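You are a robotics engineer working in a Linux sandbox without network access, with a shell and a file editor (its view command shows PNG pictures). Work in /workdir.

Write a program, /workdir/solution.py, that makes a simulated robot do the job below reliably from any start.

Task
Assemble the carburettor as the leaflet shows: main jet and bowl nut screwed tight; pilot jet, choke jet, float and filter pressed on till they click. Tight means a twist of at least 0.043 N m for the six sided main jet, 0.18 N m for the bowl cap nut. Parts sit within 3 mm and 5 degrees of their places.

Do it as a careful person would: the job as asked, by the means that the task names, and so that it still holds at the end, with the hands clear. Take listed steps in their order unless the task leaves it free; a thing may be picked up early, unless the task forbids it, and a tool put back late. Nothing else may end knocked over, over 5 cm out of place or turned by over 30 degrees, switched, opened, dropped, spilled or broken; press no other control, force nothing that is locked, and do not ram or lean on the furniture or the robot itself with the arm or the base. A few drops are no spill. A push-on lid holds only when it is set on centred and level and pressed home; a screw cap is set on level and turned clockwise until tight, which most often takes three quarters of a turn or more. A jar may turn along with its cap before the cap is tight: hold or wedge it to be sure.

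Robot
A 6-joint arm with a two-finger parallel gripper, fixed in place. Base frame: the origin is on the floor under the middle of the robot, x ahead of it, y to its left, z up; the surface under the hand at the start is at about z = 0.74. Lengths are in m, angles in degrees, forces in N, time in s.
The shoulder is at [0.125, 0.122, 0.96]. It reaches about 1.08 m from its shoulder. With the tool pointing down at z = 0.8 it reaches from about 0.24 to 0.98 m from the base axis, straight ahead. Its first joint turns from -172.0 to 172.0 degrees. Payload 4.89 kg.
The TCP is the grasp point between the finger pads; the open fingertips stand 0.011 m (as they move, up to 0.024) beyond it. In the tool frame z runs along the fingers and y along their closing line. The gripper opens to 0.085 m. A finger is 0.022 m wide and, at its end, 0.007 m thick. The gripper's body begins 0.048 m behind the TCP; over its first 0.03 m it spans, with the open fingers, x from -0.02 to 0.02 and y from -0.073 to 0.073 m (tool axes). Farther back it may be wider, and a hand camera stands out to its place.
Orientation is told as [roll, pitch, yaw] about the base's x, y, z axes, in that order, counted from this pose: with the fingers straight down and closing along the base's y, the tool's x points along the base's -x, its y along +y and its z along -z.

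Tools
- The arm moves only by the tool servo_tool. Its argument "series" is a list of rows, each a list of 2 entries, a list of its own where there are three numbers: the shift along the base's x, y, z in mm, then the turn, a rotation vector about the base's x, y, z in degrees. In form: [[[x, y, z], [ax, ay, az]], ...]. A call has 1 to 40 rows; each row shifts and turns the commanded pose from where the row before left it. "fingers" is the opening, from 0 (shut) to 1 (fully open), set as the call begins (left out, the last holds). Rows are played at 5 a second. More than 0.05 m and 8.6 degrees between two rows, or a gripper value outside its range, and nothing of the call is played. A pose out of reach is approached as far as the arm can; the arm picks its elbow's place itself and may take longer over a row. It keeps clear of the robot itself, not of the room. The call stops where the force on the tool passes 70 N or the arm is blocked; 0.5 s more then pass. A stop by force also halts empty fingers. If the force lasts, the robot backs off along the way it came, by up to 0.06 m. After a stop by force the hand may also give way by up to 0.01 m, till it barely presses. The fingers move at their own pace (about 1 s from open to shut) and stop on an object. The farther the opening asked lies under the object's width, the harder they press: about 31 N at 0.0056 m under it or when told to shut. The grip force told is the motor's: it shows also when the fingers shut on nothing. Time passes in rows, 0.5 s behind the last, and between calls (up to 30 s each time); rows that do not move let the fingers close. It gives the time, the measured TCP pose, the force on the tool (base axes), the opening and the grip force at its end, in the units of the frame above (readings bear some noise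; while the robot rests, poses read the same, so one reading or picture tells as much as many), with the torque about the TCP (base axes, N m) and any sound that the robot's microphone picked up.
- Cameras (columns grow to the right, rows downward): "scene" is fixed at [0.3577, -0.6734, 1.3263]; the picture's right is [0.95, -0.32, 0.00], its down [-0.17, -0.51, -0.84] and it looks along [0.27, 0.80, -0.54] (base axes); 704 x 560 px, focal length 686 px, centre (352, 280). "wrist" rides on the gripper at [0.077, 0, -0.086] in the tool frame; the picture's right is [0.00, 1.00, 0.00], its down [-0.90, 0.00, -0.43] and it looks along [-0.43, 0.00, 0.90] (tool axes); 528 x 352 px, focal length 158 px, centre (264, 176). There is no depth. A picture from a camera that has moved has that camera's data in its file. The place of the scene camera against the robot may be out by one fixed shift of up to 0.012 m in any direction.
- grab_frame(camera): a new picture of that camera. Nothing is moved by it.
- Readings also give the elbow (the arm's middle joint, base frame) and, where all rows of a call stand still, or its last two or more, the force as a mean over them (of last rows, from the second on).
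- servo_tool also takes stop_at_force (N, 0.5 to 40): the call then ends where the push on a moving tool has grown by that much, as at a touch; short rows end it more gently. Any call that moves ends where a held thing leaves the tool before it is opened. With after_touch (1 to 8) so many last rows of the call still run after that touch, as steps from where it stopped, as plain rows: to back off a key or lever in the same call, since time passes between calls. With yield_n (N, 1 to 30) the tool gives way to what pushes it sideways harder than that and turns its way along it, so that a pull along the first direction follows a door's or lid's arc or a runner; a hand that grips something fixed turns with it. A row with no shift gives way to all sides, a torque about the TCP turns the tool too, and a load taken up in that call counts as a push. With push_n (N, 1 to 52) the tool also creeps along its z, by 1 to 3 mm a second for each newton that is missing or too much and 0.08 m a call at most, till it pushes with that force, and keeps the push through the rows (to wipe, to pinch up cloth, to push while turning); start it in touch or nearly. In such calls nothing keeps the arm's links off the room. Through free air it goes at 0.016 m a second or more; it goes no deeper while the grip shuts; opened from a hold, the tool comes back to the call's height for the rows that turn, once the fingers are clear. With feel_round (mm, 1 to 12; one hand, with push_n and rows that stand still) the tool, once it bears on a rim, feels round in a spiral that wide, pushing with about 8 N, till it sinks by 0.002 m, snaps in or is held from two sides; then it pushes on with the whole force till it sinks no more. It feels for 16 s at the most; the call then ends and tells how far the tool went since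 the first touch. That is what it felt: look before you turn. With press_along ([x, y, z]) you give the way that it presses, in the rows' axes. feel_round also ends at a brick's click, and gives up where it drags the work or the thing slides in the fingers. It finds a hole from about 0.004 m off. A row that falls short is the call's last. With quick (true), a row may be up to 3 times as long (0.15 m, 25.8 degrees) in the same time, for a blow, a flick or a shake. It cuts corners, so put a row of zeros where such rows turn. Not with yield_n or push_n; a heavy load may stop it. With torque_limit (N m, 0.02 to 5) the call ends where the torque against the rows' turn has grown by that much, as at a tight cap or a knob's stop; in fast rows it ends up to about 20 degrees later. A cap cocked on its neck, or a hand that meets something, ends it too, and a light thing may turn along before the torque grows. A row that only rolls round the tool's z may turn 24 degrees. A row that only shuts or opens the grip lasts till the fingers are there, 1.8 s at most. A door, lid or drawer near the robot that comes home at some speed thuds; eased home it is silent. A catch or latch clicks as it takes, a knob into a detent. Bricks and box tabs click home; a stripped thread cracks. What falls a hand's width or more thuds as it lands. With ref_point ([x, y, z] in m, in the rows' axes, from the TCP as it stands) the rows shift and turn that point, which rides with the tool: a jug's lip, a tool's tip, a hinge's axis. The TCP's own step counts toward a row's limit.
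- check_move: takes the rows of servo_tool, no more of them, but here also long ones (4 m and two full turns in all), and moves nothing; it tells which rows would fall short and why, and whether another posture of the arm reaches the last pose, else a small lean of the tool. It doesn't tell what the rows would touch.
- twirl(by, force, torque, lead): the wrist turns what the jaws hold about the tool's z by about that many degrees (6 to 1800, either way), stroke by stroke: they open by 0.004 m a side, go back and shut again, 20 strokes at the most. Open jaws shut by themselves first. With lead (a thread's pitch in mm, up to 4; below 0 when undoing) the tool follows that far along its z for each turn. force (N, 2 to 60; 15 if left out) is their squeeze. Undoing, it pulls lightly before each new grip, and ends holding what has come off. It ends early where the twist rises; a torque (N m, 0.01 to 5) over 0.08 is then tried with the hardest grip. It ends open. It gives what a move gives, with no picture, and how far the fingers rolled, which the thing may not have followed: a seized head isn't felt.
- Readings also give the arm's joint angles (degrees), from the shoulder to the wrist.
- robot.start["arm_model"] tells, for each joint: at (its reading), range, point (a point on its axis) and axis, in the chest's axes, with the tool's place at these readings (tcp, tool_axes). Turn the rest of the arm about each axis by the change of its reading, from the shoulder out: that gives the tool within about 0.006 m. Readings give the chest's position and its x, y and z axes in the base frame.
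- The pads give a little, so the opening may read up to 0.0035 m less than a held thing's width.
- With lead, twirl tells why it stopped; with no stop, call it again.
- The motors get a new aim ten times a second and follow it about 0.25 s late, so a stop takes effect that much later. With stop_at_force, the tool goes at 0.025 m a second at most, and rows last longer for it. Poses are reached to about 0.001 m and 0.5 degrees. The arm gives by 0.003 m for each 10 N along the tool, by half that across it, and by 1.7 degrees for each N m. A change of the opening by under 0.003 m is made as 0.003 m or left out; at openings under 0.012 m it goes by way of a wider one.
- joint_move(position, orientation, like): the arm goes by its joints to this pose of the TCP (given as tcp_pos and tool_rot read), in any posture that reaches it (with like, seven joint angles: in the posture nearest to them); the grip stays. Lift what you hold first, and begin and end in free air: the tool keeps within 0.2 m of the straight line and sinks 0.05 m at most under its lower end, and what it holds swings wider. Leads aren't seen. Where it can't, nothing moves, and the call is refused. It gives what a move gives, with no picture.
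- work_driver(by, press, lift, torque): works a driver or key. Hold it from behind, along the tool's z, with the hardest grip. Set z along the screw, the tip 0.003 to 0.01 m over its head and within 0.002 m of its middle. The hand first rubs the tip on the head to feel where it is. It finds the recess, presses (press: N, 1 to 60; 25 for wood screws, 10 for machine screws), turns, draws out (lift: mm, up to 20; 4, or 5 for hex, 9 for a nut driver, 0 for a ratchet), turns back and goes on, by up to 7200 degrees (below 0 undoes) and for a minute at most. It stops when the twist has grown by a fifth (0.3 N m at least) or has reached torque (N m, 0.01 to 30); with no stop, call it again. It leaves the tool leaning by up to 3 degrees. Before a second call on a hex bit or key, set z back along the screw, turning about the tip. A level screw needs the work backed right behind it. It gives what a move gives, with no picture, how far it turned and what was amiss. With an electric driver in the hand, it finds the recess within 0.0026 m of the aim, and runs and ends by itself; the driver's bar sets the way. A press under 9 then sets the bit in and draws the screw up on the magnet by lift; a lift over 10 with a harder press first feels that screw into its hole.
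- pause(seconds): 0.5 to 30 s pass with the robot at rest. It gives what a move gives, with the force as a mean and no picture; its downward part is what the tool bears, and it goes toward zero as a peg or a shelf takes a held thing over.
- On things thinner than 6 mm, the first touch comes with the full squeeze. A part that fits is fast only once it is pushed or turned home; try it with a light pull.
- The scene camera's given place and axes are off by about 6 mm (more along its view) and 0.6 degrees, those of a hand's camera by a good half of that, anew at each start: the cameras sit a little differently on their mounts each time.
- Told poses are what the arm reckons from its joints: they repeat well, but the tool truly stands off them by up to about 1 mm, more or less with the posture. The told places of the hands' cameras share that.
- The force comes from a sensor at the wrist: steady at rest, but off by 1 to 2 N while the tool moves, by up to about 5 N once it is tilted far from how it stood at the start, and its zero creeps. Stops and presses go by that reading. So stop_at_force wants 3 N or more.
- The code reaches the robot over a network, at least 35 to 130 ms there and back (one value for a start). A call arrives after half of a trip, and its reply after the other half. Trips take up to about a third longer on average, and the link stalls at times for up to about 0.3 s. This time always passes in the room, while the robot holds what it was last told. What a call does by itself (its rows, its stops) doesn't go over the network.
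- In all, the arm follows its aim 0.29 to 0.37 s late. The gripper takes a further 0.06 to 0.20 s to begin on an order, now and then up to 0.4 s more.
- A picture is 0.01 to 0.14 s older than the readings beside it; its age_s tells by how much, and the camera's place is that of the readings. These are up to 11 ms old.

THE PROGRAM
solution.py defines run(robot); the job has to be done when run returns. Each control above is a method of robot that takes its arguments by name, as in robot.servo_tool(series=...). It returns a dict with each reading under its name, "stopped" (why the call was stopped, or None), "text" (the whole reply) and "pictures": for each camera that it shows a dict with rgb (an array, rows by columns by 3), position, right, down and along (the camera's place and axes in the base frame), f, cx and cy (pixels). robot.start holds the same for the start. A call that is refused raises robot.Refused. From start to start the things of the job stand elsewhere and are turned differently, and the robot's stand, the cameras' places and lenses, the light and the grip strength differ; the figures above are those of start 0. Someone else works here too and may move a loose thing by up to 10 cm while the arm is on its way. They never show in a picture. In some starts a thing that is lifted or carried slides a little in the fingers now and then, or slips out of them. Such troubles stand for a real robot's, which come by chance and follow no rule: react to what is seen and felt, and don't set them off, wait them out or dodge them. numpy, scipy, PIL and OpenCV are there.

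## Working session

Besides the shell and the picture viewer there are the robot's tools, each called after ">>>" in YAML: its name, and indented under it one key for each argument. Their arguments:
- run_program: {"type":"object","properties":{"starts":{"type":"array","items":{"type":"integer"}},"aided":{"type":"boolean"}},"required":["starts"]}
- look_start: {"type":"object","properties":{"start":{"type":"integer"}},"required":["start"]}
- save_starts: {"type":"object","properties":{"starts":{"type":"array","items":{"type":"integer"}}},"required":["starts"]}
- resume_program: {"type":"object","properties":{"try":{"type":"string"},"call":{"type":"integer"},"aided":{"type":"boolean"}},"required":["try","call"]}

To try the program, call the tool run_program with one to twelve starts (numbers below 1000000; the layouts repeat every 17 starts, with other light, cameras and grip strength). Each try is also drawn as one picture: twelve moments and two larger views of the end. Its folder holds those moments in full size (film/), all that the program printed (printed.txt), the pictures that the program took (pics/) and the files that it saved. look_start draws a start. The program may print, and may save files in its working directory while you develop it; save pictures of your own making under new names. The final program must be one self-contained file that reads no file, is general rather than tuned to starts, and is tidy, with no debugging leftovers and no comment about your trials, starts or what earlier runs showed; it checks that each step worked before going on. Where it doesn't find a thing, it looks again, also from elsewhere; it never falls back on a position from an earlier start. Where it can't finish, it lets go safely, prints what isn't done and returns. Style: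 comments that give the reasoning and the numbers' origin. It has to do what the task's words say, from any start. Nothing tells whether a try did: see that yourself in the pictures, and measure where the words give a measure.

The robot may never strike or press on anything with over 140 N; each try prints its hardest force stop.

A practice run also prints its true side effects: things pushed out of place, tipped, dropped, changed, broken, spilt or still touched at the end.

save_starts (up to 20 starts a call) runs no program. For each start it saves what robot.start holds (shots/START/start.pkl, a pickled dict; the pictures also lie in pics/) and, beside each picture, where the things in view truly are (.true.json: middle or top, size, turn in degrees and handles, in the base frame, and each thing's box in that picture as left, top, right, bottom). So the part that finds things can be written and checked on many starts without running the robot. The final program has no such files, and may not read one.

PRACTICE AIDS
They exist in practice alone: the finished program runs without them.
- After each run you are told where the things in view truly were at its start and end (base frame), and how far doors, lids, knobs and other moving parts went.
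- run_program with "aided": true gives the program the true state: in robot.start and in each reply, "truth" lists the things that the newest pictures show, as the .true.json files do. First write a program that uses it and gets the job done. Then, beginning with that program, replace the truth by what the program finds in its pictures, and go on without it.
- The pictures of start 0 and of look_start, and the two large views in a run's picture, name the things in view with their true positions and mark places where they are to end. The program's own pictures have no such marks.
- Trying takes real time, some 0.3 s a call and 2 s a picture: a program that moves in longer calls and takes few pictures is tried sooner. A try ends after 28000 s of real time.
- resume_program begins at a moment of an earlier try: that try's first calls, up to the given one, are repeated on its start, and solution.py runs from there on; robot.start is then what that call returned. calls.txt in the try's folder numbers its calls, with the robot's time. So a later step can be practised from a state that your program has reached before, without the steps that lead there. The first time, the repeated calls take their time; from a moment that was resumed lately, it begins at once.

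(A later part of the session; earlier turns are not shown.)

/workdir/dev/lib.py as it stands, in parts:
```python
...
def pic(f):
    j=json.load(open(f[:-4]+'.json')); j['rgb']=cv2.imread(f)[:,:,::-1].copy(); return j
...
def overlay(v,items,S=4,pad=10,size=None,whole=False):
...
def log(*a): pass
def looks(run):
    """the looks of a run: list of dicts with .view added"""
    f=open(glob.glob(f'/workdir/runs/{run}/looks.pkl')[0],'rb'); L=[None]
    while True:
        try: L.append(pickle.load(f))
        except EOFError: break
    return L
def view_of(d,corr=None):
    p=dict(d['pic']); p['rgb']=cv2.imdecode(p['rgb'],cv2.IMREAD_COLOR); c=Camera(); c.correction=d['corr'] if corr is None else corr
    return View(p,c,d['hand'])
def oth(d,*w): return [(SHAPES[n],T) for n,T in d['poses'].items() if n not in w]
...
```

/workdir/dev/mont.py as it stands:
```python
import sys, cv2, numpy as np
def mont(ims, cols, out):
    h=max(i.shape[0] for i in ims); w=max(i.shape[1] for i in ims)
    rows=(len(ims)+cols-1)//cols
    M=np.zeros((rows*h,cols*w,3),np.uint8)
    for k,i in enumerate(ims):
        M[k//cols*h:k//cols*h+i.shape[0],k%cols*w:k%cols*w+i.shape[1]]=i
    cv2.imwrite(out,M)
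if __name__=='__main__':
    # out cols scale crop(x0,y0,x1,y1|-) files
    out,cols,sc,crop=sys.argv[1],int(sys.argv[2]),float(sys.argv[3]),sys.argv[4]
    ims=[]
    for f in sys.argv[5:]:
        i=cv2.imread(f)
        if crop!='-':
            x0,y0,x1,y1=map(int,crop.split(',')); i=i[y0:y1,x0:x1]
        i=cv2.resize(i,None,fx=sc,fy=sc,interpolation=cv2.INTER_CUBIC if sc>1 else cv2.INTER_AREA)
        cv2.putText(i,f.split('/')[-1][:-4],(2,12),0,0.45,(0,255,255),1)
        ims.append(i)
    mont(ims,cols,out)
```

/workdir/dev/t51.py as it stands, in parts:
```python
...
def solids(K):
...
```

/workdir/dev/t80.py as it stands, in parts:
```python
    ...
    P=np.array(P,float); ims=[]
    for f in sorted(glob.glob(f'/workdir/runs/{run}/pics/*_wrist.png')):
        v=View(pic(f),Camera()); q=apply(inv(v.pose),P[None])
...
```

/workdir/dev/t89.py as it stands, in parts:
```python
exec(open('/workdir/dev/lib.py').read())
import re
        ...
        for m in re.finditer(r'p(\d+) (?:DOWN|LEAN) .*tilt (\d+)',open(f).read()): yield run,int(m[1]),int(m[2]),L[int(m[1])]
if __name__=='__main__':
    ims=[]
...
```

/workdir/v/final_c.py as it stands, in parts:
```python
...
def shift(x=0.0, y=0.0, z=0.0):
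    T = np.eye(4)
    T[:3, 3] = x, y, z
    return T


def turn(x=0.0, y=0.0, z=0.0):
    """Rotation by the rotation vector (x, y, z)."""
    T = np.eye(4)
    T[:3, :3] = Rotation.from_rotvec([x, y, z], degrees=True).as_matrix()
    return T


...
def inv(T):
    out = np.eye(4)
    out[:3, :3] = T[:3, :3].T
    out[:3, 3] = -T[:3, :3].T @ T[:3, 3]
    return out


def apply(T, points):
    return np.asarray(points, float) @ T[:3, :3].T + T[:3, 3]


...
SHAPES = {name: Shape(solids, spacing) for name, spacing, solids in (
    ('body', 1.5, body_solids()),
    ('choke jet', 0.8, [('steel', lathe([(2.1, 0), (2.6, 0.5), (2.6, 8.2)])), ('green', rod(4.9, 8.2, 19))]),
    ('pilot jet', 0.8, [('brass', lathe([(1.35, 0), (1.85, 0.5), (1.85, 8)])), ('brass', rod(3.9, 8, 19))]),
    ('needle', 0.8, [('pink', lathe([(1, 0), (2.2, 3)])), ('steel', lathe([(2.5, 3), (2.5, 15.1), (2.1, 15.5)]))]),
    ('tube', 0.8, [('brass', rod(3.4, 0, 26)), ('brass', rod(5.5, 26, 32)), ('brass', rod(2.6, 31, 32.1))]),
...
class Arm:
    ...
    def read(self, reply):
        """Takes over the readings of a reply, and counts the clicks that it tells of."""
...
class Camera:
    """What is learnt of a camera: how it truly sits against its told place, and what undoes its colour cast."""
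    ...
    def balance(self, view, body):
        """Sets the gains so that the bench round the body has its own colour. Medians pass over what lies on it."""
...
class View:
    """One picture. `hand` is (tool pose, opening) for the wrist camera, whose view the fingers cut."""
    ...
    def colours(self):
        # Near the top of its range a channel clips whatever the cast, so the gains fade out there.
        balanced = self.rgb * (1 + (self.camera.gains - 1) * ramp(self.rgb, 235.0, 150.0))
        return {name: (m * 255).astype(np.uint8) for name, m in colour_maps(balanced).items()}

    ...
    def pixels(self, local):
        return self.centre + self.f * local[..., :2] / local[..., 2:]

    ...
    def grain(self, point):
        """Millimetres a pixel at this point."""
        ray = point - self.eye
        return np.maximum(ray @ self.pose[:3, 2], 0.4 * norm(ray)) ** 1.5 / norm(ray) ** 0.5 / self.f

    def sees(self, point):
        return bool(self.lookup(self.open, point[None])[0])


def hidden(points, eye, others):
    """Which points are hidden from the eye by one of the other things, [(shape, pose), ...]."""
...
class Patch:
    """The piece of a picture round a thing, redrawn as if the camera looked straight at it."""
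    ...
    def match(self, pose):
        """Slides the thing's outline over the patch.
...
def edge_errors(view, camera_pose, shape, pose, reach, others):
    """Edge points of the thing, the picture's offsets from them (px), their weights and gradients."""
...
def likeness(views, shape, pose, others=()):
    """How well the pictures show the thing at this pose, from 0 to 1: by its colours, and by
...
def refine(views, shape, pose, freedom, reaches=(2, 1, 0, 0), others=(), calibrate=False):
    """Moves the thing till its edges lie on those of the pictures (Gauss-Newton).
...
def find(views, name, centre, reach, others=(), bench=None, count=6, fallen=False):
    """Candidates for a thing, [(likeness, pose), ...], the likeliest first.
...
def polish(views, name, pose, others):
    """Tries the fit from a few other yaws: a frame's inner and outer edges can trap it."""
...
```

```bash
cd /workdir && for r in 042 048 052 053 054 056 057 063 064 073; do grep -H 'SLIP' runs/${r}_*/log.txt; done | sed 's/runs\///; s/\/log.txt://' | awk '{$2="";$3="";$4=""};1' | cut -c1-120 | sort -k2,2; cat dev/lib.py; cat src/j_dev.py
```

```text
054_start1301359    <-25.6,93.0,8.6|0.3,-0.1,45.0>
054_start1301215    <-26.8,84.9,148.1|0.3,-0.0,-15.2> TRUE -0.6,14.8,-148.7 tilt 180
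054_start1301260    <-27.4,99.5,24.2|0.2,-0.1,75.1> TRUE 0.1,-0.8,-24.8 tilt 180
053_start1151066    <5.6,-105.3,87.3|106.4,-61.8,61.6> TRUE 31.5,95.2,-60.4 tilt 90
048_start102    bowl <-154.3,-14.9,22.1|0.0,-0.3,-178.5> TRUE 7.9,-0.5,-22.4 tilt 0
052_start122    bowl <57.2,-172.7,138.0|0.1,-0.1,-109.6> TRUE 13.5,-11.8,-135.9 tilt 0
054_start130    bowl <19.6,-65.3,143.3|-0.1,0.1,-102.4> TRUE 76.3,22.8,-129.4 tilt 153
056_start148    bowl <-59.1,-272.3,96.9|0.1,-0.1,-94.6> TRUE -1.7,26.9,-95.3 tilt 2
063_start170    bowl <-152.9,-14.9,126.2|0.5,-0.1,-178.1> TRUE 27.8,45.6,-125.8 tilt 0
073_start212    bowl <114.5,-175.5,113.8|0.1,0.1,-83.8> TRUE 166.0,-67.3,-113.8 tilt 180
042_start28    choke jet <-19.9,-12.7,145.3|0.3,-0.1,-75.1> TRUE 119.0,135.9,-150.2 tilt 80
048_start111    choke jet <-9.8,-56.3,98.4|27.3,-31.4,-42.1> TRUE -12.8,-18.9,-100.8 tilt 90
057_start158    choke jet <-125.0,47.6,109.0|-80.5,-61.1,-80.8> TRUE -4.5,-43.4,-104.5 tilt 90
048_start104    float <12.5,129.9,130.9|0.2,-0.4,-25.8> TRUE 17.3,159.1,-117.9 tilt 90
048_start104    float <59.4,259.8,65.0|-0.3,-1.0,149.2> TRUE -8.1,45.1,-66.0 tilt 0
054_start130    float <42.5,85.3,135.2|0.0,0.0,-111.5> TRUE 94.8,7.9,-136.1 tilt 0
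073_start213    float <-28.4,265.1,39.7|0.3,0.1,11.0> TRUE -30.8,27.5,-40.0 tilt 0
052_start113    gasket <0.3,0.7,101.7|0.3,-1.6,-89.9> TRUE -0.4,-1.1,-21.5 tilt 0
048_start110    main jet <-0.7,0.5,138.7|-0.0,-0.3,-29.9> TRUE -2.7,-19.6,-56.6 tilt 90
042_start19    needle <75.5,213.8,59.1|-0.2,0.0,-15.1> TRUE 2.6,5.8,-64.5 tilt 90
042_start19    needle <79.1,225.8,20.4|-0.3,-0.0,14.7> TRUE 0.0,-0.2,-20.8 tilt 0
048_start103    needle <61.1,145.3,62.4|-41.6,-59.1,-115.3> TRUE -6.6,-47.5,-64.1 tilt 90
048_start103    needle <96.5,119.6,55.6|-0.0,0.1,0.1> TRUE 2.0,6.6,-61.0 tilt 90
056_start149    needle <36.7,1.0,104.9|0.2,0.1,-4.6> TRUE 32.8,-32.3,-108.7 tilt 90
064_start186    needle <-32.9,171.7,82.0|0.0,-0.6,1.7> TRUE -15.2,53.8,-77.6 tilt 90
073_start205    needle <17.5,3.0,122.1|0.3,0.0,-179.4> TRUE 26.5,-4.4,-121.3 tilt 90
048_start101    nut <-125.3,-39.8,139.0|0.4,0.1,-84.6> TRUE 1.9,-30.9,-140.4 tilt 90
053_start124    nut <-98.4,-153.5,79.0|-0.5,-0.1,-119.7> TRUE -18.5,-35.2,-80.2 tilt 180
053_start125    nut <-124.9,-144.5,77.6|-0.2,0.0,-123.4> TRUE -67.2,-34.7,-78.0 tilt 90
056_start146    nut <9.0,-203.2,39.3|0.1,0.1,-128.9> TRUE 5.6,-30.2,-40.6 tilt 90
056_start149    nut <-32.9,-244.3,40.5|0.2,0.1,-94.0> TRUE -1.7,4.4,-39.9 tilt 0
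057_start152    nut <-125.4,-40.5,41.0|0.4,0.1,-85.4> TRUE -6.4,-47.6,-41.3 tilt 90
073_start213    nut <-165.3,-95.9,40.8|-0.1,-0.0,-146.9> TRUE 2.2,-1.2,-41.3 tilt 90
073_start213    nut <-86.4,-194.8,149.2|1.9,-74.0,-3.6> TRUE -109.8,69.6,-141.4 tilt 90
048_start104    pilot jet <89.1,-0.6,145.0|66.2,-56.8,76.0> TRUE 34.4,-79.8,-143.4 tilt 90
048_start109    tube <-24.3,21.7,124.1|-0.0,0.5,-14.9> TRUE -35.0,30.3,-124.6 tilt 0
056_start147    tube <-10.0,22.9,129.6|0.0,0.4,-11.4> TRUE -35.4,10.0,-136.7 tilt 90
063_start167    tube <2.8,7.6,128.8|0.1,0.2,-29.0> TRUE 17.1,98.4,-141.0 tilt 87
054_start134    washer <-60.3,105.6,30.1|0.4,-0.1,0.6> TRUE 0.6,0.1,-12.4 tilt 0
054_start134    washer <0.8,0.2,115.0|0.1,0.3,0.1> TRUE 0.4,0.3,-1.4 tilt 0
056_start148    washer <-90.2,103.9,107.6|-0.0,-0.1,-15.7> TRUE -10.4,-70.1,-106.4 tilt 177
057_start157    washer <-8.7,113.2,59.4|0.4,-0.1,13.0> TRUE 7.1,26.9,-49.7 tilt 180
063_start165    washer <-91.1,102.7,56.7|0.1,0.1,-15.3> TRUE 0.2,1.7,-39.9 tilt 0
063_start180    washer <15.4,48.1,147.3|0.2,-0.4,-5.5> TRUE 50.6,24.4,-146.1 tilt 5
064_start182    washer <-92.0,103.5,150.4|0.0,0.2,-15.3> TRUE -30.8,-60.1,-140.7 tilt 88
import glob,json,pickle,sys,time
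for f in sorted(glob.glob('/workdir/src/[a-i]_*.py')): exec(compile(open(f).read(),f,'exec'))
np.set_printoptions(linewidth=200,precision=2,suppress=True)
sys.path.insert(0,'/workdir/dev')
from mont import mont
def pic(f):
    j=json.load(open(f[:-4]+'.json')); j['rgb']=cv2.imread(f)[:,:,::-1].copy(); return j
class FakeRobot:
    def __init__(s,i): s.start=pickle.load(open(f'/workdir/shots/{i}/start.pkl','rb'))
def truth(i):
    th={}
    for c in ('scene','wrist'):
        th.update({t['name']:t for t in json.load(open(f'/workdir/shots/{i}/pics/000_{c}.true.json'))['things']})
    return th
def overlay(v,items,S=4,pad=10,size=None,whole=False):
    U=[]
    for sh,T in items:
        idx=sh.seen_edges(apply(inv(T),v.eye)); q=apply(inv(v.pose)@T,sh.points[idx]); U.append(v.pixels(q[q[:,2]>20]))
    uv=np.vstack(U)
    if len(uv)==0: return np.zeros((10,10,3),np.uint8)
    lo=np.clip(uv.min(0)-pad,0,None).astype(int); hi=np.minimum(uv.max(0)+pad,v.size).astype(int)
    if whole: lo=np.zeros(2,int); hi=v.size
    if (hi-lo).min()<2: return np.zeros((10,10,3),np.uint8)
    if size: S=size/max(hi-lo)
    im=cv2.resize(v.rgb[lo[1]:hi[1],lo[0]:hi[0],::-1],None,fx=S,fy=S,interpolation=cv2.INTER_CUBIC)
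    for p in (uv-lo+0.5)*S-0.5:
        if np.abs(p).max()<1e4: cv2.circle(im,tuple(int(x) for x in np.round(p)),0,(0,255,0),-1)
    return im
PAL={'red':(0,0,255),'orange':(0,140,255),'wood':(30,70,110),'brass':(0,255,255),'green':(0,255,0),'grey':(150,150,150),'black':(120,0,120),'bench':(120,60,0)}
def classes(v):
    M=np.dstack([v.colours[k] for k in PAL]); im=np.array(list(PAL.values()),np.uint8)[M.argmax(2)]; im[M.max(2)<110]=0
    im[v.open==0]//=3
    return im
NAMES={'float needle':'needle','emulsion tube':'tube','bowl gasket':'gasket','drilled float bowl':'bowl','fibre washer':'washer','six sided main jet':'main jet','twin float':'float','bowl cap nut':'nut','fuel filter':'filter','carburettor leaflet':'leaflet','slotted block':'fuse block'}
def survey(i):
    d=pickle.load(open(glob.glob(f'/workdir/runs/02[678]_start{i}/survey.pkl')[0],'rb'))
    cam,sc=Camera(),Camera(); V={}
    for tag,p,h in d['log']: V.setdefault(tag,[]).append(View(p,sc if tag=='scene' else cam,h))
    th=truth(i)
    for tr in d.get('truth',[]):
        for t in (tr['things'] if isinstance(tr,dict) else tr or []): th[t['name']]=t
    return V,d['B'],{NAMES.get(k,k):t for k,t in th.items()}
def calibrated(i):
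    V,B,th=survey(i); B,c=pickle.load(open('/workdir/dev/cal.pkl','rb'))[i]; V['cal'][0].camera.correction=c
    return V,B,th
def tpose(th,n):
    t=th[n]; c=np.array(t['centre'])*1000
    return shift(c[0],c[1],t['foot_top_z'][0]*1000)@turn(z=t['yaw'])
def log(*a): pass
def looks(run):
    """the looks of a run: list of dicts with .view added"""
    f=open(glob.glob(f'/workdir/runs/{run}/looks.pkl')[0],'rb'); L=[None]
    while True:
        try: L.append(pickle.load(f))
        except EOFError: break
    return L
def view_of(d,corr=None):
    p=dict(d['pic']); p['rgb']=cv2.imdecode(p['rgb'],cv2.IMREAD_COLOR); c=Camera(); c.correction=d['corr'] if corr is None else corr
    return View(p,c,d['hand'])
def oth(d,*w): return [(SHAPES[n],T) for n,T in d['poses'].items() if n not in w]
def tile(ims,cols,w,h,f='../v/a.png'):
    rows=-(-len(ims)//cols); out=np.zeros((rows*h,cols*w,3),np.uint8)
    for k,im in enumerate(ims):
        im=im[:h,:w]; out[k//cols*h:k//cols*h+im.shape[0],k%cols*w:k%cols*w+im.shape[1]]=im
    cv2.imwrite(f,out)


DEV = {}  # DEV
TRUE_NAMES = {'needle': 'float needle', 'tube': 'emulsion tube', 'gasket': 'bowl gasket', 'bowl': 'drilled float bowl', 'washer': 'fibre washer', 'main jet': 'six sided main jet', 'float': 'twin float', 'nut': 'bowl cap nut', 'filter': 'fuel filter'}  # DEV
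def _show(a):  # DEV
    if isinstance(a, np.ndarray) and a.shape == (4, 4): return '<%s|%s>' % (_show(a[:3, 3]), _show(rotvec(a)))  # DEV
    if isinstance(a, np.ndarray): return ','.join('%.1f' % x for x in a.ravel())  # DEV
    if isinstance(a, (float, np.floating)): return '%.2f' % a  # DEV
    if isinstance(a, str) and a.startswith('stopped in'): return a.split(':')[1][:22]  # DEV
    return str(a)  # DEV
def log(*a):  # DEV
    if 'job' in DEV: open('log.txt', 'a').write('%4.0f p%d ' % (DEV['job'].arm.reply['time'], DEV.get('pics', 0)) + ' '.join(map(_show, a)) + '\n')  # DEV
def _told(self, name, pose=None):  # DEV
    pose = self.poses[name] if pose is None else pose  # DEV
    tr = DEV.get('truth') or []  # DEV
    for t in tr['things'] if isinstance(tr, dict) else tr:  # DEV
        if t['name'] == TRUE_NAMES.get(name, name): return 'TRUE ' + _show(np.array(t['centre']) * 1000 - apply(pose, SHAPES[name].middle)) + ' tilt %s' % t['tilt']  # DEV
    return ''  # DEV
World.told = _told  # DEV
def _look(self):  # DEV
    import pickle  # DEV
    r = self.arm.robot.grab_frame(camera='wrist'); DEV['truth'] = r.get('truth'); DEV['pics'] = DEV.get('pics', 0) + 1  # DEV
    job = DEV['job']; p = dict(r['pictures']['wrist']); p['rgb'] = cv2.imencode('.png', np.asarray(p['rgb']))[1]  # DEV
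    pickle.dump(dict(time=self.arm.reply['time'], pic=p, hand=(self.arm.pose, self.arm.width), held=job.held, poses=self.poses, fitted=self.fitted, corr=self.camera.correction, bench=self.bench, origins=self.origins, truth=r.get('truth')), open('looks.pkl', 'ab'))  # DEV
    return View(r['pictures']['wrist'], self.camera, (self.arm.pose, self.arm.width))  # DEV
World.look = _look  # DEV
_run = run  # DEV
def run(robot):  # DEV
    if robot.start['time'] < 1: return _run(robot)  # DEV
    import pickle  # DEV
    name = open('/workdir/dev/resume.txt').read().split()[0]  # DEV
    robot.start['arm_model'] = pickle.load(open('/workdir/shots/%d/start.pkl' % (int(name.split('start')[1]) % 17), 'rb'))['arm_model']  # DEV
    f, L = open('/workdir/runs/%s/looks.pkl' % name, 'rb'), []  # DEV
    try:  # DEV
        while True: L.append(pickle.load(f))  # DEV
    except EOFError: pass  # DEV
    if 'time' not in L[0]:  # DEV
        for d, t in zip(L, [float(l.split()[1]) for l in open('/workdir/runs/%s/calls.txt' % name) if 'grab_frame' in l]): d['time'] = t  # DEV
    d = ([d for d in L if d['time'] <= robot.start['time'] + 0.5] or L[:1])[-1]  # DEV
    def survey(w):  # DEV
        w.poses, w.fitted, w.camera.correction, w.bench, w.table = d['poses'], d['fitted'], d['corr'], d['bench'], d['bench'][0]  # DEV
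        w.arm.opening = w.arm.width  # DEV
        w.first_views = [View(dict(x['pic'], rgb=cv2.imdecode(x['pic']['rgb'], 1)), w.camera, x['hand']) for x in L[:15]]; w.origins = d.get('origins', {})  # DEV
        if 'experiment' in globals(): experiment(DEV['job'])  # DEV
    World.survey = survey  # DEV
    def assemble(job):  # DEV
        job.world.survey()  # DEV
        for n in PARTS:  # DEV
            if n not in job.world.fitted and not job.fit(n): return  # DEV
    Job.assemble = assemble  # DEV
    _run(robot)  # DEV
def say(job, *a):  # DEV
    r = job.arm.reply; print(' '.join(map(_show, a)), 'w%.1f g%.0f F%s' % (job.arm.width, r['grasp_force'], _show(job.arm.force)), _show(r['stopped'] or ''), r.get('heard') or '')  # DEV
def true_of(job, name):  # DEV
    job.world.look(); tr = DEV.get('truth') or []  # DEV
    return next((t for t in (tr['things'] if isinstance(tr, dict) else tr) if t['name'] == TRUE_NAMES.get(name, name)), None)  # DEV
```

```bash
cd /workdir && cat src/e_vision.py
```

```text
# ---------------------------------------------------------------------------
# Pictures.
# ---------------------------------------------------------------------------

BENCH_COLOUR = np.array([0.785, 1, 1.245])   # red, green and blue, in the light in which the colours part best


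def ramp(x, a, b):
    """0 at a, 1 at b, and even between them."""
    return np.clip((x - a) / (b - a), 0, 1)


def colour_maps(rgb):
    """For each colour name, how much each pixel looks like it (0 to 1).

    Hues are taken as ratios, so that shadows don't count. Grey, black and white are
    told from the blue bench by its own colour nearby, which lamps wash out in places.
    Each ramp spans the gap between one material's colour and the next, in dim to glaring light.
    """
    r, g, b = cv2.GaussianBlur(rgb.astype(np.float32), (0, 0), 0.6).transpose(2, 0, 1)
    total = r + g + b + 20
    warm, green = (r - b) / total, (g - (r + b) / 2) / total
    bench = ramp(warm, -0.055, -0.085) * ramp(np.abs(green), 0.05, 0.035) * ramp(total, 80, 140)
    # Grey metal in the shade is bluish too, but half as much as the bench, by ratio and by difference.
    if (bench > 0.5).any():
        bench *= np.maximum(*(ramp(x / np.median(x[bench > 0.5]), 0.5, 0.7) for x in (warm, r - b)))

    def on_bench(values):
        """Their mean over the bench round each pixel."""
        sums = np.dstack([values * bench, bench])
        small = cv2.resize(sums, None, fx=0.25, fy=0.25, interpolation=cv2.INTER_AREA)
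        small = cv2.GaussianBlur(small, (0, 0), 2.5) + 0.02 * small.mean((0, 1)) + 1e-6
        return cv2.resize(small[..., 0] / small[..., 1], rgb.shape[1::-1])

    other = ramp(warm / np.minimum(on_bench(warm), -0.07), 0.75, 0.45)
    light = total / on_bench(total)
    hue = np.degrees(np.arctan2(green + 0.003, warm + 0.04))
    plain = ramp(np.hypot(warm + 0.02, 1.5 * green), 0.11, 0.07)
    yellow = ramp(warm, -0.01, 0.06) * ramp(hue, 2, 7) * ramp(hue, 65, 45)
    brown = ramp(warm, 0.0, 0.06) * ramp(hue, -17, -12) * ramp(hue, 7, 2)
    glare = ramp(np.minimum(r, b), 215, 245)
    # Under a lamp the red channel clips first, which turns orange into pale yellow.
    clipped = ramp(r, 215, 240) * ramp(warm, 0.0, 0.06) * ramp(hue, -20, -14) * ramp(hue, 30, 22)
    # Polished steel mirrors what it lies on, so it often shows only as a streak darker or lighter than that.
    streak = ramp(np.abs(np.log(total / (3.1 * cv2.medianBlur((total / 3.1).astype(np.uint8), 15)))), 0.06, 0.2)
    return {'bench': 1 - other,
            'blue': ramp(warm, -0.075, -0.105),             # surely bench: the floor is bluish in the shade
            'red': ramp(warm, 0.02, 0.1) * ramp(hue, -11, -16),
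            'pink': ramp((r - g) / total, -0.025, 0.025),   # a red speck, blurred into the bench
            'orange': np.maximum(ramp(warm, 0.03, 0.13) * ramp(hue, -20, -14) * ramp(hue, 8, 3)
                                 * ramp(light, 0.7, 1.0), clipped),
            'wood': brown * ramp(light, 1.4, 1.1),
            'pine': np.maximum(ramp(warm, 0.05, 0.12) * ramp(hue, -6, -1) * ramp(light, 0.8, 1.1),
                               ramp(r, 215, 240) * ramp(warm, -0.02, 0.02) * ramp(hue, -6, -1)),
            'brass': np.maximum(yellow, 0.7 * glare),
            'cream': np.maximum(yellow * ramp(light, 0.5, 0.9), glare),
            'green': ramp(green, 0.03, 0.08) * ramp(hue, 45, 65),
            'grey': other * plain * ramp(light, 0.25, 0.45),
            'steel': np.maximum(other * plain * ramp(cv2.GaussianBlur(other, (0, 0), 6), 0.95, 0.8),
                                streak * np.maximum(1 - other, plain)),
            'white': other * plain * ramp(light, 0.8, 1.1),
            'black': np.maximum(other * plain * ramp(light, 1.0, 0.7), ramp(light, 0.45, 0.3))}


def fill(canvas, pixels, value):
    """Paints the convex hull of these pixels."""
    hull = cv2.convexHull(np.round(np.clip(pixels, -1e4, 1e4) * 16).astype(np.int32))
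    cv2.fillConvexPoly(canvas, hull, value, shift=4)


class Camera:
    """What is learnt of a camera: how it truly sits against its told place, and what undoes its colour cast."""

    def __init__(self):
        self.correction, self.gains = np.eye(4), np.ones(3)

    def balance(self, view, body):
        """Sets the gains so that the bench round the body has its own colour. Medians pass over what lies on it."""
        points = apply(body, np.vstack([rod(r, 0, 0, sides=60) for r in (90, 120, 150)]))
        seen = np.array([view.lookup(channel, points) for channel in view.rgb.transpose(2, 0, 1)])
        seen = seen[:, seen.min(0) > 0]
        if seen.size:
            self.gains = np.clip(BENCH_COLOUR / np.median(seen / seen[1], axis=1), 0.8, 1.25)


class View:
    """One picture. `hand` is (tool pose, opening) for the wrist camera, whose view the fingers cut."""

    def __init__(self, picture, camera, hand=None):
        self.camera, self.hand = camera, hand
        self.told = shift(*np.array(picture['position']) * 1000)
        axes = np.column_stack([picture['right'], picture['down'], picture['along']])
        self.told[:3, :3] = Rotation.from_matrix(axes).as_matrix()
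        self.f, self.centre = picture['f'], np.array([picture['cx'], picture['cy']]) - 0.5
        self.rgb = np.asarray(picture['rgb'])
        self.size = np.array(self.rgb.shape[1::-1])
        self.open = np.ones(self.rgb.shape[:2], np.uint8)
        if hand:
            tool, opening = hand
            for limits in hand_boxes(opening)[:8]:
                corners = apply(inv(self.pose) @ tool, box(*limits[:6]))
                corners[:, 2] = np.maximum(corners[:, 2], 5)
                fill(self.open, self.pixels(corners), 0)

    @cached_property
    def colours(self):
        # Near the top of its range a channel clips whatever the cast, so the gains fade out there.
        balanced = self.rgb * (1 + (self.camera.gains - 1) * ramp(self.rgb, 235.0, 150.0))
        return {name: (m * 255).astype(np.uint8) for name, m in colour_maps(balanced).items()}

    @property
    def pose(self):
        return self.told @ self.camera.correction

    @property
    def eye(self):
        return self.pose[:3, 3]

    def pixels(self, local):
        return self.centre + self.f * local[..., :2] / local[..., 2:]

    def lookup(self, image, points):
        """The image's values where the points show; 0 outside the picture and behind the fingers."""
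        local = apply(inv(self.pose), points)
        uv = self.pixels(local).round()
        inside = (local[:, 2] > 20) & (uv >= 0).all(1) & (uv < self.size).all(1)
        u, v = (uv * inside[:, None]).astype(int).T
        return image[v, u] * inside * self.open[v, u]

    def grain(self, point):
        """Millimetres a pixel at this point."""
        ray = point - self.eye
        return np.maximum(ray @ self.pose[:3, 2], 0.4 * norm(ray)) ** 1.5 / norm(ray) ** 0.5 / self.f

    def sees(self, point):
        return bool(self.lookup(self.open, point[None])[0])


def hidden(points, eye, others):
    """Which points are hidden from the eye by one of the other things, [(shape, pose), ...]."""
    out = np.zeros(len(points), bool)
    middle = points.mean(0)
    reach = norm(points - middle).max()
    for shape, pose in others:
        centre = apply(pose, shape.middle)
        along = np.clip((centre - middle) @ (eye - middle) / norm(eye - middle) ** 2, 0, 1)
        if norm(middle + along * (eye - middle) - centre) < reach + shape.radius:
            out |= shape.hides(apply(inv(pose), points), apply(inv(pose), eye))
    return out


def unclaimed(view, colour, others, on_boards=True):
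    """The pixels where none of the other things could be taken for this colour, or hides it."""
    clear, tops = np.ones((2, *view.open.shape), np.uint8)
    for shape, pose in others:
        local = apply(inv(view.pose) @ pose, shape.corners)
        local[:, 2] = np.maximum(local[:, 2], 5)
        pixels = view.pixels(local)
        for (own, corners), span in zip(shape.solids, shape.spans):
            # A part still shows where it lies on the red plate or a board. Their shaded sides look grey.
            if own != colour and own in ('red', 'wood') and np.ptp(corners, axis=0)[:2].min() > 30:
                if colour in ('steel', 'grey', 'black'):
                    fill(tops, pixels[span], 0)
                    fill(tops, pixels[span][corners[:, 2] == corners[:, 2].max()], int(on_boards))
            elif own != 'wood' or colour not in ('red', 'orange'):
                fill(clear, pixels[span], 0)
    return cv2.erode(clear * tops, np.ones((5, 5)))


class Patch:
    """The piece of a picture round a thing, redrawn as if the camera looked straight at it."""

    HALF = 30   # pixels; the thing's radius takes 22 of them

    def __init__(self, view, shape, pose, slide=0.0, others=()):
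        self.shape, self.eye = shape, view.eye
        self.middle = apply(pose, shape.middle)
        ahead = (self.middle - self.eye) / norm(self.middle - self.eye)
        right = np.cross(view.pose[:3, 1], ahead)
        right /= norm(right)
        self.axes = np.column_stack([right, np.cross(ahead, right), ahead])
        scale = (shape.radius + 1) / 22
        self.f = norm(self.middle - self.eye) / scale
        self.slide = int(slide / scale)
        half = self.HALF + self.slide
        grid = np.dstack([*np.mgrid[-half:half + 1, -half:half + 1][::-1], np.full((2 * half + 1,) * 2, self.f)])
        rays = grid @ self.axes.T
        local = rays @ view.pose[:3, :3]
        local[..., 2] = np.maximum(local[..., 2], 1e-3)
        uv = view.pixels(local).astype(np.float32)
        self.open = cv2.remap(view.open, uv, None, cv2.INTER_NEAREST).astype(np.float32)
        # Only what stands higher than the thing can hide it.
        top = apply(pose, shape.corners)[:, 2].max()
        taller = [(s, p) for s, p in others if apply(p, s.corners)[:, 2].max() > top + 1]
        if taller and top < self.eye[2] - 20:
            few = cv2.resize(rays, (24, 24)).reshape(-1, 3)
            points = self.eye + few * (top - self.eye[2]) / np.minimum(few[:, 2:], -0.05 * self.f)
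            shown = ~hidden(points, self.eye, taller).reshape(24, 24)
            self.open *= cv2.resize(shown.astype(np.float32), self.open.shape) > 0.8
        self.colours = sorted({colour for colour, _ in shape.solids})
        self.maps = [(cv2.remap(view.colours[c], uv, None, cv2.INTER_LINEAR) / np.float32(255) - 0.5) * self.open
                     for c in self.colours]
        # The rim that has to be of another colour lies just outside the picture's blur.
        blur = view.grain(self.middle) / scale
        self.inner, self.outer = (cv2.getStructuringElement(cv2.MORPH_ELLIPSE, (2 * int(r) + 1,) * 2)
                                  for r in (min(0.7 * blur + 0.5, 4), min(max(2 * blur + 1.5, 3), 7)))

    def match(self, pose):
        """Slides the thing's outline over the patch.

        Returns the best fit (1 = right colours inside and none of them round it), the share
        of the thing that shows, and the pose moved to there.
        """
        labels = np.zeros((2 * self.HALF + 1,) * 2, np.uint8)
        T = inv(pose)
        eye = apply(T, self.eye)
        local = (apply(pose, self.shape.corners) - self.eye) @ self.axes
        uv = self.HALF + self.f * local[:, :2] / np.maximum(local[:, 2:], 1)
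        for k in self.shape.back_to_front(eye):
            fill(labels, uv[self.shape.spans[k]], 1 + self.colours.index(self.shape.solids[k][0]))
        body = (labels > 0).astype(np.uint8)
        outside = 1 - cv2.dilate(body, self.inner)
        score, weights = 0.0, 0.0
        for k, colour_map in enumerate(self.maps):
            inside = (labels == k + 1).astype(np.uint8)
            rim = cv2.dilate(inside, self.outer) * outside
            weight = np.sqrt(inside.sum())
            if weight:
                mask = inside / inside.sum() - rim / rim.sum() if rim.any() else 2 * inside / inside.sum()
                score = score + weight * cv2.matchTemplate(colour_map, mask.astype(np.float32), cv2.TM_CCORR)
                weights += weight
        if not weights:
            return 0.0, 0.0, pose
        v, u = np.unravel_index(score.argmax(), score.shape)
        around = cv2.dilate(body, self.outer)
        shown = (self.open[v:v + len(body), u:u + len(body)] * around).sum() / around.sum()
        ray = self.axes @ (u - self.slide, v - self.slide, self.f)
        moved = self.eye + ray * (self.middle[2] - self.eye[2]) / min(ray[2], -1e-3) - self.middle
        return score[v, u] / weights / max(shown, 0.5), shown, shift(*moved * (self.slide > 0)) @ pose


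def find_edges(rgb, pixels, normals, density, reach):
    """For each pixel: how far along its normal the picture's edge lies, and a weight for that.

    The whole outline is first slid, by up to `reach` pixels, to where it meets the most edges;
    each pixel then takes the edge nearest to there, which keeps it off neighbouring edges.
    """
    image = cv2.GaussianBlur(rgb.astype(np.float32), (0, 0), 0.5)
    steps = np.arange(-reach - 3, reach + 3.01, 0.5)
    profile = 0
    for sideways in (-0.7, 0, 0.7):
        start = pixels + sideways * normals[:, ::-1] * (1, -1)
        at = (start[:, None] + steps[:, None] * normals[:, None]).astype(np.float32)
        profile = profile + cv2.remap(image, at, None, cv2.INTER_CUBIC, borderMode=cv2.BORDER_REPLICATE) / 3
    slope = norm(profile[:, 2:] - profile[:, :-2])
    a, b, c = slope[:, :-2], slope[:, 1:-1], slope[:, 2:]
    steps, each = steps[2:-2], np.arange(len(pixels))
    slides = np.mgrid[-reach:reach + 0.1:0.5, -reach:reach + 0.1:0.5].reshape(2, -1).T
    slides = slides[norm(slides) <= reach]
    met = np.sqrt(b)[each, np.round(2 * (slides @ normals.T - steps[0])).astype(int)] @ density
    common = normals @ slides[(met * (1 - 0.05 * (norm(slides) / max(reach, 1)) ** 2)).argmax()]
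    width = 0.8 + 0.15 * reach
    merit = (b >= a) * (b > c) * np.sqrt(b) * np.exp(-0.5 * ((steps - common[:, None]) / width) ** 2)
    best = each, merit.argmax(1)
    a, b, c = a[best], b[best], c[best]
    offset = steps[best[1]] + np.clip(0.25 * (a - c) / np.minimum(a - 2 * b + c, -1e-6), -0.5, 0.5)
    return offset, density * ramp(b, 4, 20) * (merit[best] > 0.1) / (1 + ((offset - common) / (width - 0.45)) ** 2)


def edge_errors(view, camera_pose, shape, pose, reach, others):
    """Edge points of the thing, the picture's offsets from them (px), their weights and gradients."""
    eye = camera_pose[:3, 3]
    index = shape.seen_edges(apply(inv(pose), eye))
    points = apply(pose, shape.points[index])
    keep = view.lookup(cv2.erode(view.open, np.ones((5, 5)), borderValue=0), points) > 0
    if keep.any():
        keep[keep] = ~hidden(points[keep], eye, others)
    if keep.sum() < 6:
        return None
    index, points = index[keep], points[keep]
    local = apply(inv(camera_pose), points)
    uv = view.pixels(local)
    run = view.pixels(local + 0.1 * shape.tangents[index] @ (inv(camera_pose) @ pose)[:3, :3].T) - uv
    normals = run[:, ::-1] * (1, -1) / np.maximum(norm(run), 1e-6)[:, None]
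    # Samples that crowd into one pixel tell no more than one does.
    density = np.minimum(norm(run) * 10 * shape.spacing, 1)
    offset, weight = find_edges(view.rgb, uv, normals, density, reach)
    gradient = np.c_[normals, -(normals * local[:, :2]).sum(1) / local[:, 2]] * view.f / local[:, 2:]
    return points, local, offset, weight, gradient, density


def likeness(views, shape, pose, others=()):
    """How well the pictures show the thing at this pose, from 0 to 1: by its colours, and by
    the share of its edges that are where they should be. Near and whole views count most.
    None where no view shows it."""
    total = weights = 0.0
    for view in views:
        found = edge_errors(view, view.pose, shape, pose, 0, others)
        if found is not None:
            colours, shown, _ = Patch(view, shape, pose, others=others).match(pose)
            weight = max(shown - 0.3, 0) / view.grain(apply(pose, shape.middle)) ** 2
            # Edges alone fit any clutter, and colours alone any blot: so both count about alike.
            score = 0.55 * colours + 0.45 * found[3].sum() / found[5].sum()
            # Down on the bench, any dark corner of another thing would pass for the needle.
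            if shape is SHAPES['needle'] and pose[2, 3] < TABLE + 60:
                near = [(s, p) for s, p in others if norm(apply(p, s.middle) - pose[:3, 3]) < s.radius + 60]
                trust = 0.4 + 0.6 * view.lookup(unclaimed(view, 'steel', near), found[0]).mean()
                score, weight = score * trust, weight * trust ** 2
            total += weight * score
            weights += weight
    return total / weights if weights > 0 else None


def refine(views, shape, pose, freedom, reaches=(2, 1, 0, 0), others=(), calibrate=False):
    """Moves the thing till its edges lie on those of the pictures (Gauss-Newton).

    `freedom` tells how far it may be off along and about the base's axes, in mm and degrees, and
    `reaches` how many pixels away each round looks for the edges. Each view may be off by 0.3 mm, as
    the arm's told poses are. With `calibrate`, the place of the views' camera on its mount is fitted
    too: that is told to be off by some 4 mm and 0.4 degrees.
    """
    spread = np.r_[freedom, np.repeat([4.0, 0.5], 3) if calibrate else np.zeros(6),
                   np.tile(np.repeat([0.3, 0.05], 3), len(views))]
    stiffness = 1 / np.maximum(spread, 1e-4) ** 2
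    moved = np.zeros(len(spread))
    for reach in reaches:
        A, b = np.diag(stiffness), -stiffness * moved
        middle = apply(pose, shape.middle)
        for k, view in enumerate(views):
            own = slice(12 + 6 * k, 18 + 6 * k)
            camera_pose = view.pose @ twist(moved[own])
            found = edge_errors(view, camera_pose, shape, pose, reach, others)
            if found is None:
                continue
            points, local, offset, weight, gradient, _ = found
            push = gradient @ camera_pose[:3, :3].T
            J = np.zeros((len(points), len(spread)))
            J[:, :6] = np.c_[push, np.radians(np.cross(points - middle, push))]
            J[:, 6:12] = J[:, own] = -np.c_[gradient, np.radians(np.cross(local, gradient))]
            weight = weight / 0.5 ** 2   # an edge is placed to half a pixel
            A += J.T @ (J * weight[:, None])
            b += J.T @ (offset * weight)
        step = np.linalg.solve(A, b)
        moved += step
        pose = shift(*middle + step[:3]) @ turn(*step[3:6]) @ shift(*-middle) @ pose
        if calibrate:
            views[0].camera.correction = views[0].camera.correction @ twist(step[6:12])
    return pose
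```

```bash
cd /workdir && cat > dev/t91.py <<'EOF'
exec(open('/workdir/dev/lib.py').read())
def replay(run, bodyxy, yaw=0):
    fs=sorted(glob.glob(f'/workdir/runs/{run}/pics/*_wrist.png'))
    cam=Camera()
    M=shift(77,0,-86); M[:3,:3]=Rotation.from_matrix(np.column_stack([[0,1,0],[-.9,0,-.43],[-.43,0,.9]])).as_matrix()
    def V(f,w=85):
        p=pic(f); v=View(p,cam); return View(p,cam,(v.told@inv(M),w))
    body=shift(*bodyxy,740)@turn(z=yaw)
    cam.balance(V(fs[1]),body)
    views=[V(f) for f in fs[2:8]]
    body=refine(views,SHAPES['body'],body,(4,4,1,0,0,2),(10,6,3,2,1),calibrate=True)
    body=refine(views,SHAPES['body'],body,(2,2,2,0,0,1),(1,0,0,0),calibrate=True)
    print('body',body[:3,3],likeness(views,SHAPES['body'],body),cam.gains)
    return body,lambda n,w=85: V(f'/workdir/runs/{run}/pics/{n:03d}_wrist.png',w)
if __name__=='__main__':
    body,V=replay('074_start1022',(750,60))
    others=[(SHAPES['body'],body)]; name='main jet'; sh=SHAPES[name]
    views=[V(183),V(185)]; last=V(188,20)
    found=find(views,name,np.array([658,-30,body[2,3]]),sh.radius+12,others,None,3,True)
    for s,T in found[:8]: print(round(s,3),T[:3,2],apply(T,sh.middle))
    s,P=polish(views,name,found[0][1],others); print(s,P[:3,2])
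    F=shift(*apply(P,sh.middle))@turn(z=180)@shift(*-apply(P,sh.middle))@P
    s2,F=polish(views,name,F,others); print(s2,F[:3,2])
    ims=[]
    for T in (P,F):
        T3=refine(views+[last],sh,T,(2,2,0,0,0,4),(1,0,0),others)
        print([round(likeness([v],sh,T3,others),2) for v in views+[last]])
        ims+=[overlay(v,[(sh,T3)],size=300) for v in views+[last]]
    mont(ims,3,'/tmp/m1.png')
EOF
python3 dev/t91.py
```

```text
body [749.98  60.11 740.14] 0.502914073117539 [1.04 1.   0.93]
0.533 [ 0. -0. -1.] [656.65 -29.21 746.44]
0.531 [ 0. -0. -1.] [656.52 -28.93 746.44]
0.525 [ 0.  0. -1.] [656.68 -28.88 746.44]
0.517 [ 0.33 -0.94  0.  ] [656.25 -26.25 744.6 ]
0.499 [-0.  0.  1.] [655.92 -27.87 746.44]
0.474 [-0. -0.  1.] [655.07 -27.91 746.44]
0.457 [-0.97 -0.23 -0.  ] [658.27 -28.56 744.6 ]
0.452 [-0. -0.  1.] [654.69 -27.93 746.44]
0.5444144927548509 [ 0.  0. -1.]
0.5449115717200648 [-0. -0. -1.]
[np.float64(0.48), np.float64(0.61), np.float64(0.48)]
[np.float64(0.48), np.float64(0.61), np.float64(0.48)]
```

View /tmp/m1.png

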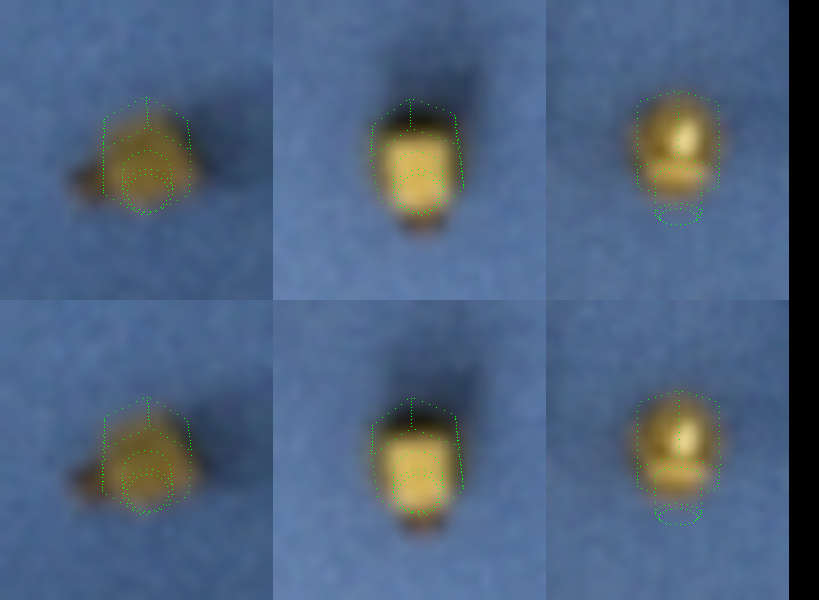

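```bash
cd /workdir && cat > dev/t92.py <<'EOF'
exec(open('/workdir/dev/t91.py').read().split("if __name__")[0])
body,V=replay('074_start1022',(750,60))
others=[(SHAPES['body'],body)]; name='main jet'; sh=SHAPES[name]
views=[V(183),V(185)]; last=V(188,20)
found=find(views,name,np.array([658,-30,body[2,3]]),sh.radius+12,others,None,3,True)
found=[f for f in found if abs(f[1][2,2])<.5]
for s,T in found[:8]: print(round(s,3),T[:3,2],apply(T,sh.middle))
s,P=polish(views,name,found[0][1],others); print(s,P[:3,2])
head=apply(P,np.array([0,0,8.65]))
F=shift(*head)@turn(z=180)@shift(*-head)@P
s2,F=polish(views,name,F,others); print(s2,F[:3,2],apply(F,sh.middle))
ims=[]
for T in (P,F):
    print([(round(float(Patch(v,sh,T,others=others).match(T)[0]),2), round(float((lambda f:f[3].sum()/f[5].sum())(edge_errors(v,v.pose,sh,T,0,others))),2)) for v in views+[last]])
    ims+=[overlay(v,[(sh,T)],size=260) for v in views+[last]]
ims+=[overlay(View(dict(pic(f'runs/074_start1022/pics/{n}_wrist.png'),rgb=np.dstack([v.colours['brass']]*3)),v.camera),[(sh,F)],size=260) for n,v in zip((183,185,188),views+[last])]
mont(ims,3,'/tmp/m1.png')
EOF
python3 dev/t92.py
```

```text
body [749.98  60.11 740.14] 0.502914073117539 [1.04 1.   0.93]
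0.517 [ 0.33 -0.94  0.  ] [656.25 -26.25 744.6 ]
0.457 [-0.97 -0.23 -0.  ] [658.27 -28.56 744.6 ]
0.432 [ 0.96  0.27 -0.  ] [655.13 -30.5  744.6 ]
0.5191670264352173 [ 0.35 -0.94  0.  ]
0.6047999916742625 [-0.3   0.95  0.  ] [657.8  -30.43 744.6 ]
[(0.63, 0.37), (0.65, 0.37), (0.82, 0.28)]
[(0.69, 0.47), (0.69, 0.53), (0.81, 0.35)]
```

View /tmp/m1.png

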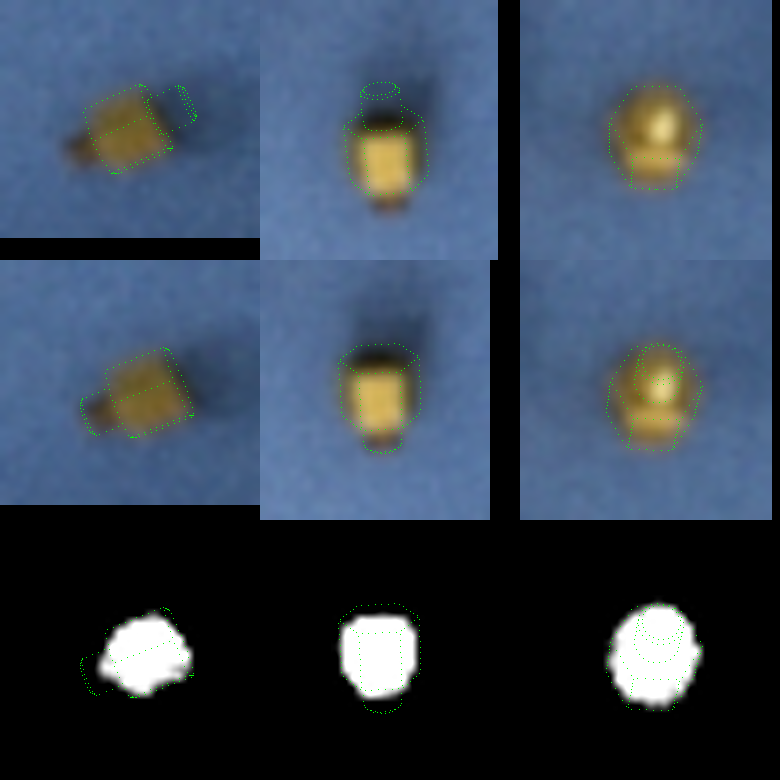

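```bash
cd /workdir && cat > dev/t93.py <<'EOF'
exec(open('/workdir/dev/lib.py').read())
import re
out=[]
for d in sorted(glob.glob('/workdir/runs/'+sys.argv[1])):
    run=d.split('/')[-1]
    try: L=looks(run)
    except Exception: continue
    cam=Camera(); cam.correction=L[15]['corr']; body=L[15]['poses']['body']
    def V(x):
        p=dict(x['pic']); p['rgb']=cv2.imdecode(p['rgb'],cv2.IMREAD_COLOR); return View(p,cam,x['hand'])
    cam.balance(V(L[2]),body)
    for l in open(d+'/log.txt'):
        m=re.search(r' p(\d+) plan (main jet|pilot jet) ',l)
        if not m: continue
        p,name=int(m[1]),m[2]; sh=SHAPES[name]
        if p+1>=len(L) or name not in L[p+1]['poses']: continue
        P=L[p+1]['poses'][name]; others=oth(L[p+1],name)
        if abs(P[2,2])>.5: continue
        views=[V(L[p-1]),V(L[p])]
        head=apply(P,sh.solids[-1][1].mean(0))
        r=[polish(views,name,shift(*head)@turn(z=a)@shift(*-head)@P,others) for a in (0,180,90,270)]
        r=[s for s,T in r[:1]]+[s if T[:3,2]@P[:3,2]<.8 else 0 for s,T in r[1:]]
        out.append((r[0]-max(r[1:]),run,name,p,np.round(r,2)))
for o in sorted(out,key=lambda o:o[0])[:8]: print('%.3f'%o[0],*o[1:])
for n in ('main jet','pilot jet'): print(n,len([o for o in out if o[2]==n]),np.percentile([o[0] for o in out if o[2]==n],[0,5,25,50]))
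EOF
(timeout 250 python3 dev/t93.py '06[34]_*' > /tmp/o1 2>&1 &  timeout 250 python3 dev/t93.py '0[57][367]_*' > /tmp/o2 2>&1; wait); cat /tmp/o1 /tmp/o2
```

```text
0.000 063_start169 pilot jet 28 [0.48 0.48 0.33 0.31]
0.071 063_start166 main jet 37 [0.59 0.51 0.47 0.5 ]
0.091 064_start173 main jet 37 [0.61 0.52 0.42 0.45]
0.101 063_start169 main jet 43 [0.56 0.45 0.4  0.44]
0.105 063_start166 main jet 41 [0.62 0.52 0.41 0.41]
0.105 064_start181 pilot jet 32 [0.67 0.56 0.3  0.24]
0.106 063_start228 main jet 37 [0.67 0.56 0.46 0.46]
0.107 064_start183 main jet 47 [0.61 0.5  0.46 0.49]
main jet 33 [0.07 0.1  0.11 0.14]
pilot jet 29 [0.   0.11 0.15 0.18]
0.041 053_start115 main jet 37 [0.46 0.42 0.38 0.38]
0.043 056_start150 main jet 37 [0.56 0.52 0.44 0.44]
0.055 053_start125 main jet 41 [0.64 0.59 0.49 0.46]
0.074 053_start132 main jet 42 [0.51 0.44 0.41 0.44]
0.076 056_start143 main jet 89 [0.6  0.53 0.45 0.48]
0.098 057_start162 main jet 53 [0.59 0.49 0.43 0.45]
0.098 056_start151 main jet 41 [0.59 0.49 0.42 0.42]
0.101 056_start146 main jet 61 [0.63 0.53 0.46 0.42]
main jet 59 [0.04 0.07 0.13 0.14]
pilot jet 53 [0.12 0.15 0.18 0.2 ]
```

```bash
cd /workdir && cat > dev/t94.py <<'EOF'
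exec(open('/workdir/dev/lib.py').read())
L=looks('073_start205'); body=L[40]['poses']['body']
c=apply(body,np.array([39.8,-1.6,8.5])); ims=[]
for k in range(39,len(L)):
    v=view_of(L[k])
    if v.sees(c) and not hidden(c[None],v.eye,oth(L[k],'needle'))[0] and v.grain(c)<2.2:
        uv=v.pixels(apply(inv(v.pose),c)).round().astype(int)
        im=np.pad(v.rgb[:,:,::-1],((30,30),(30,30),(0,0)))[uv[1]:uv[1]+60,uv[0]:uv[0]+60]
        im=cv2.resize(im,None,fx=4,fy=4,interpolation=cv2.INTER_CUBIC); cv2.putText(im,'%d g%.1f'%(k,v.grain(c)),(2,12),0,.45,(0,255,255)); ims.append(im)
print(len(ims)); mont(ims[:20],5,'/tmp/m2.png')
print({n:apply(inv(body),T[:3,3]).round() for n,T in L[40]['poses'].items() if n in ('leaflet','tube','main jet')})
EOF
python3 dev/t94.py
```

```text
32
{'leaflet': array([173.,  89.,   0.]), 'tube': array([134., 115.,   0.]), 'main jet': array([134., -53.,   4.])}
```

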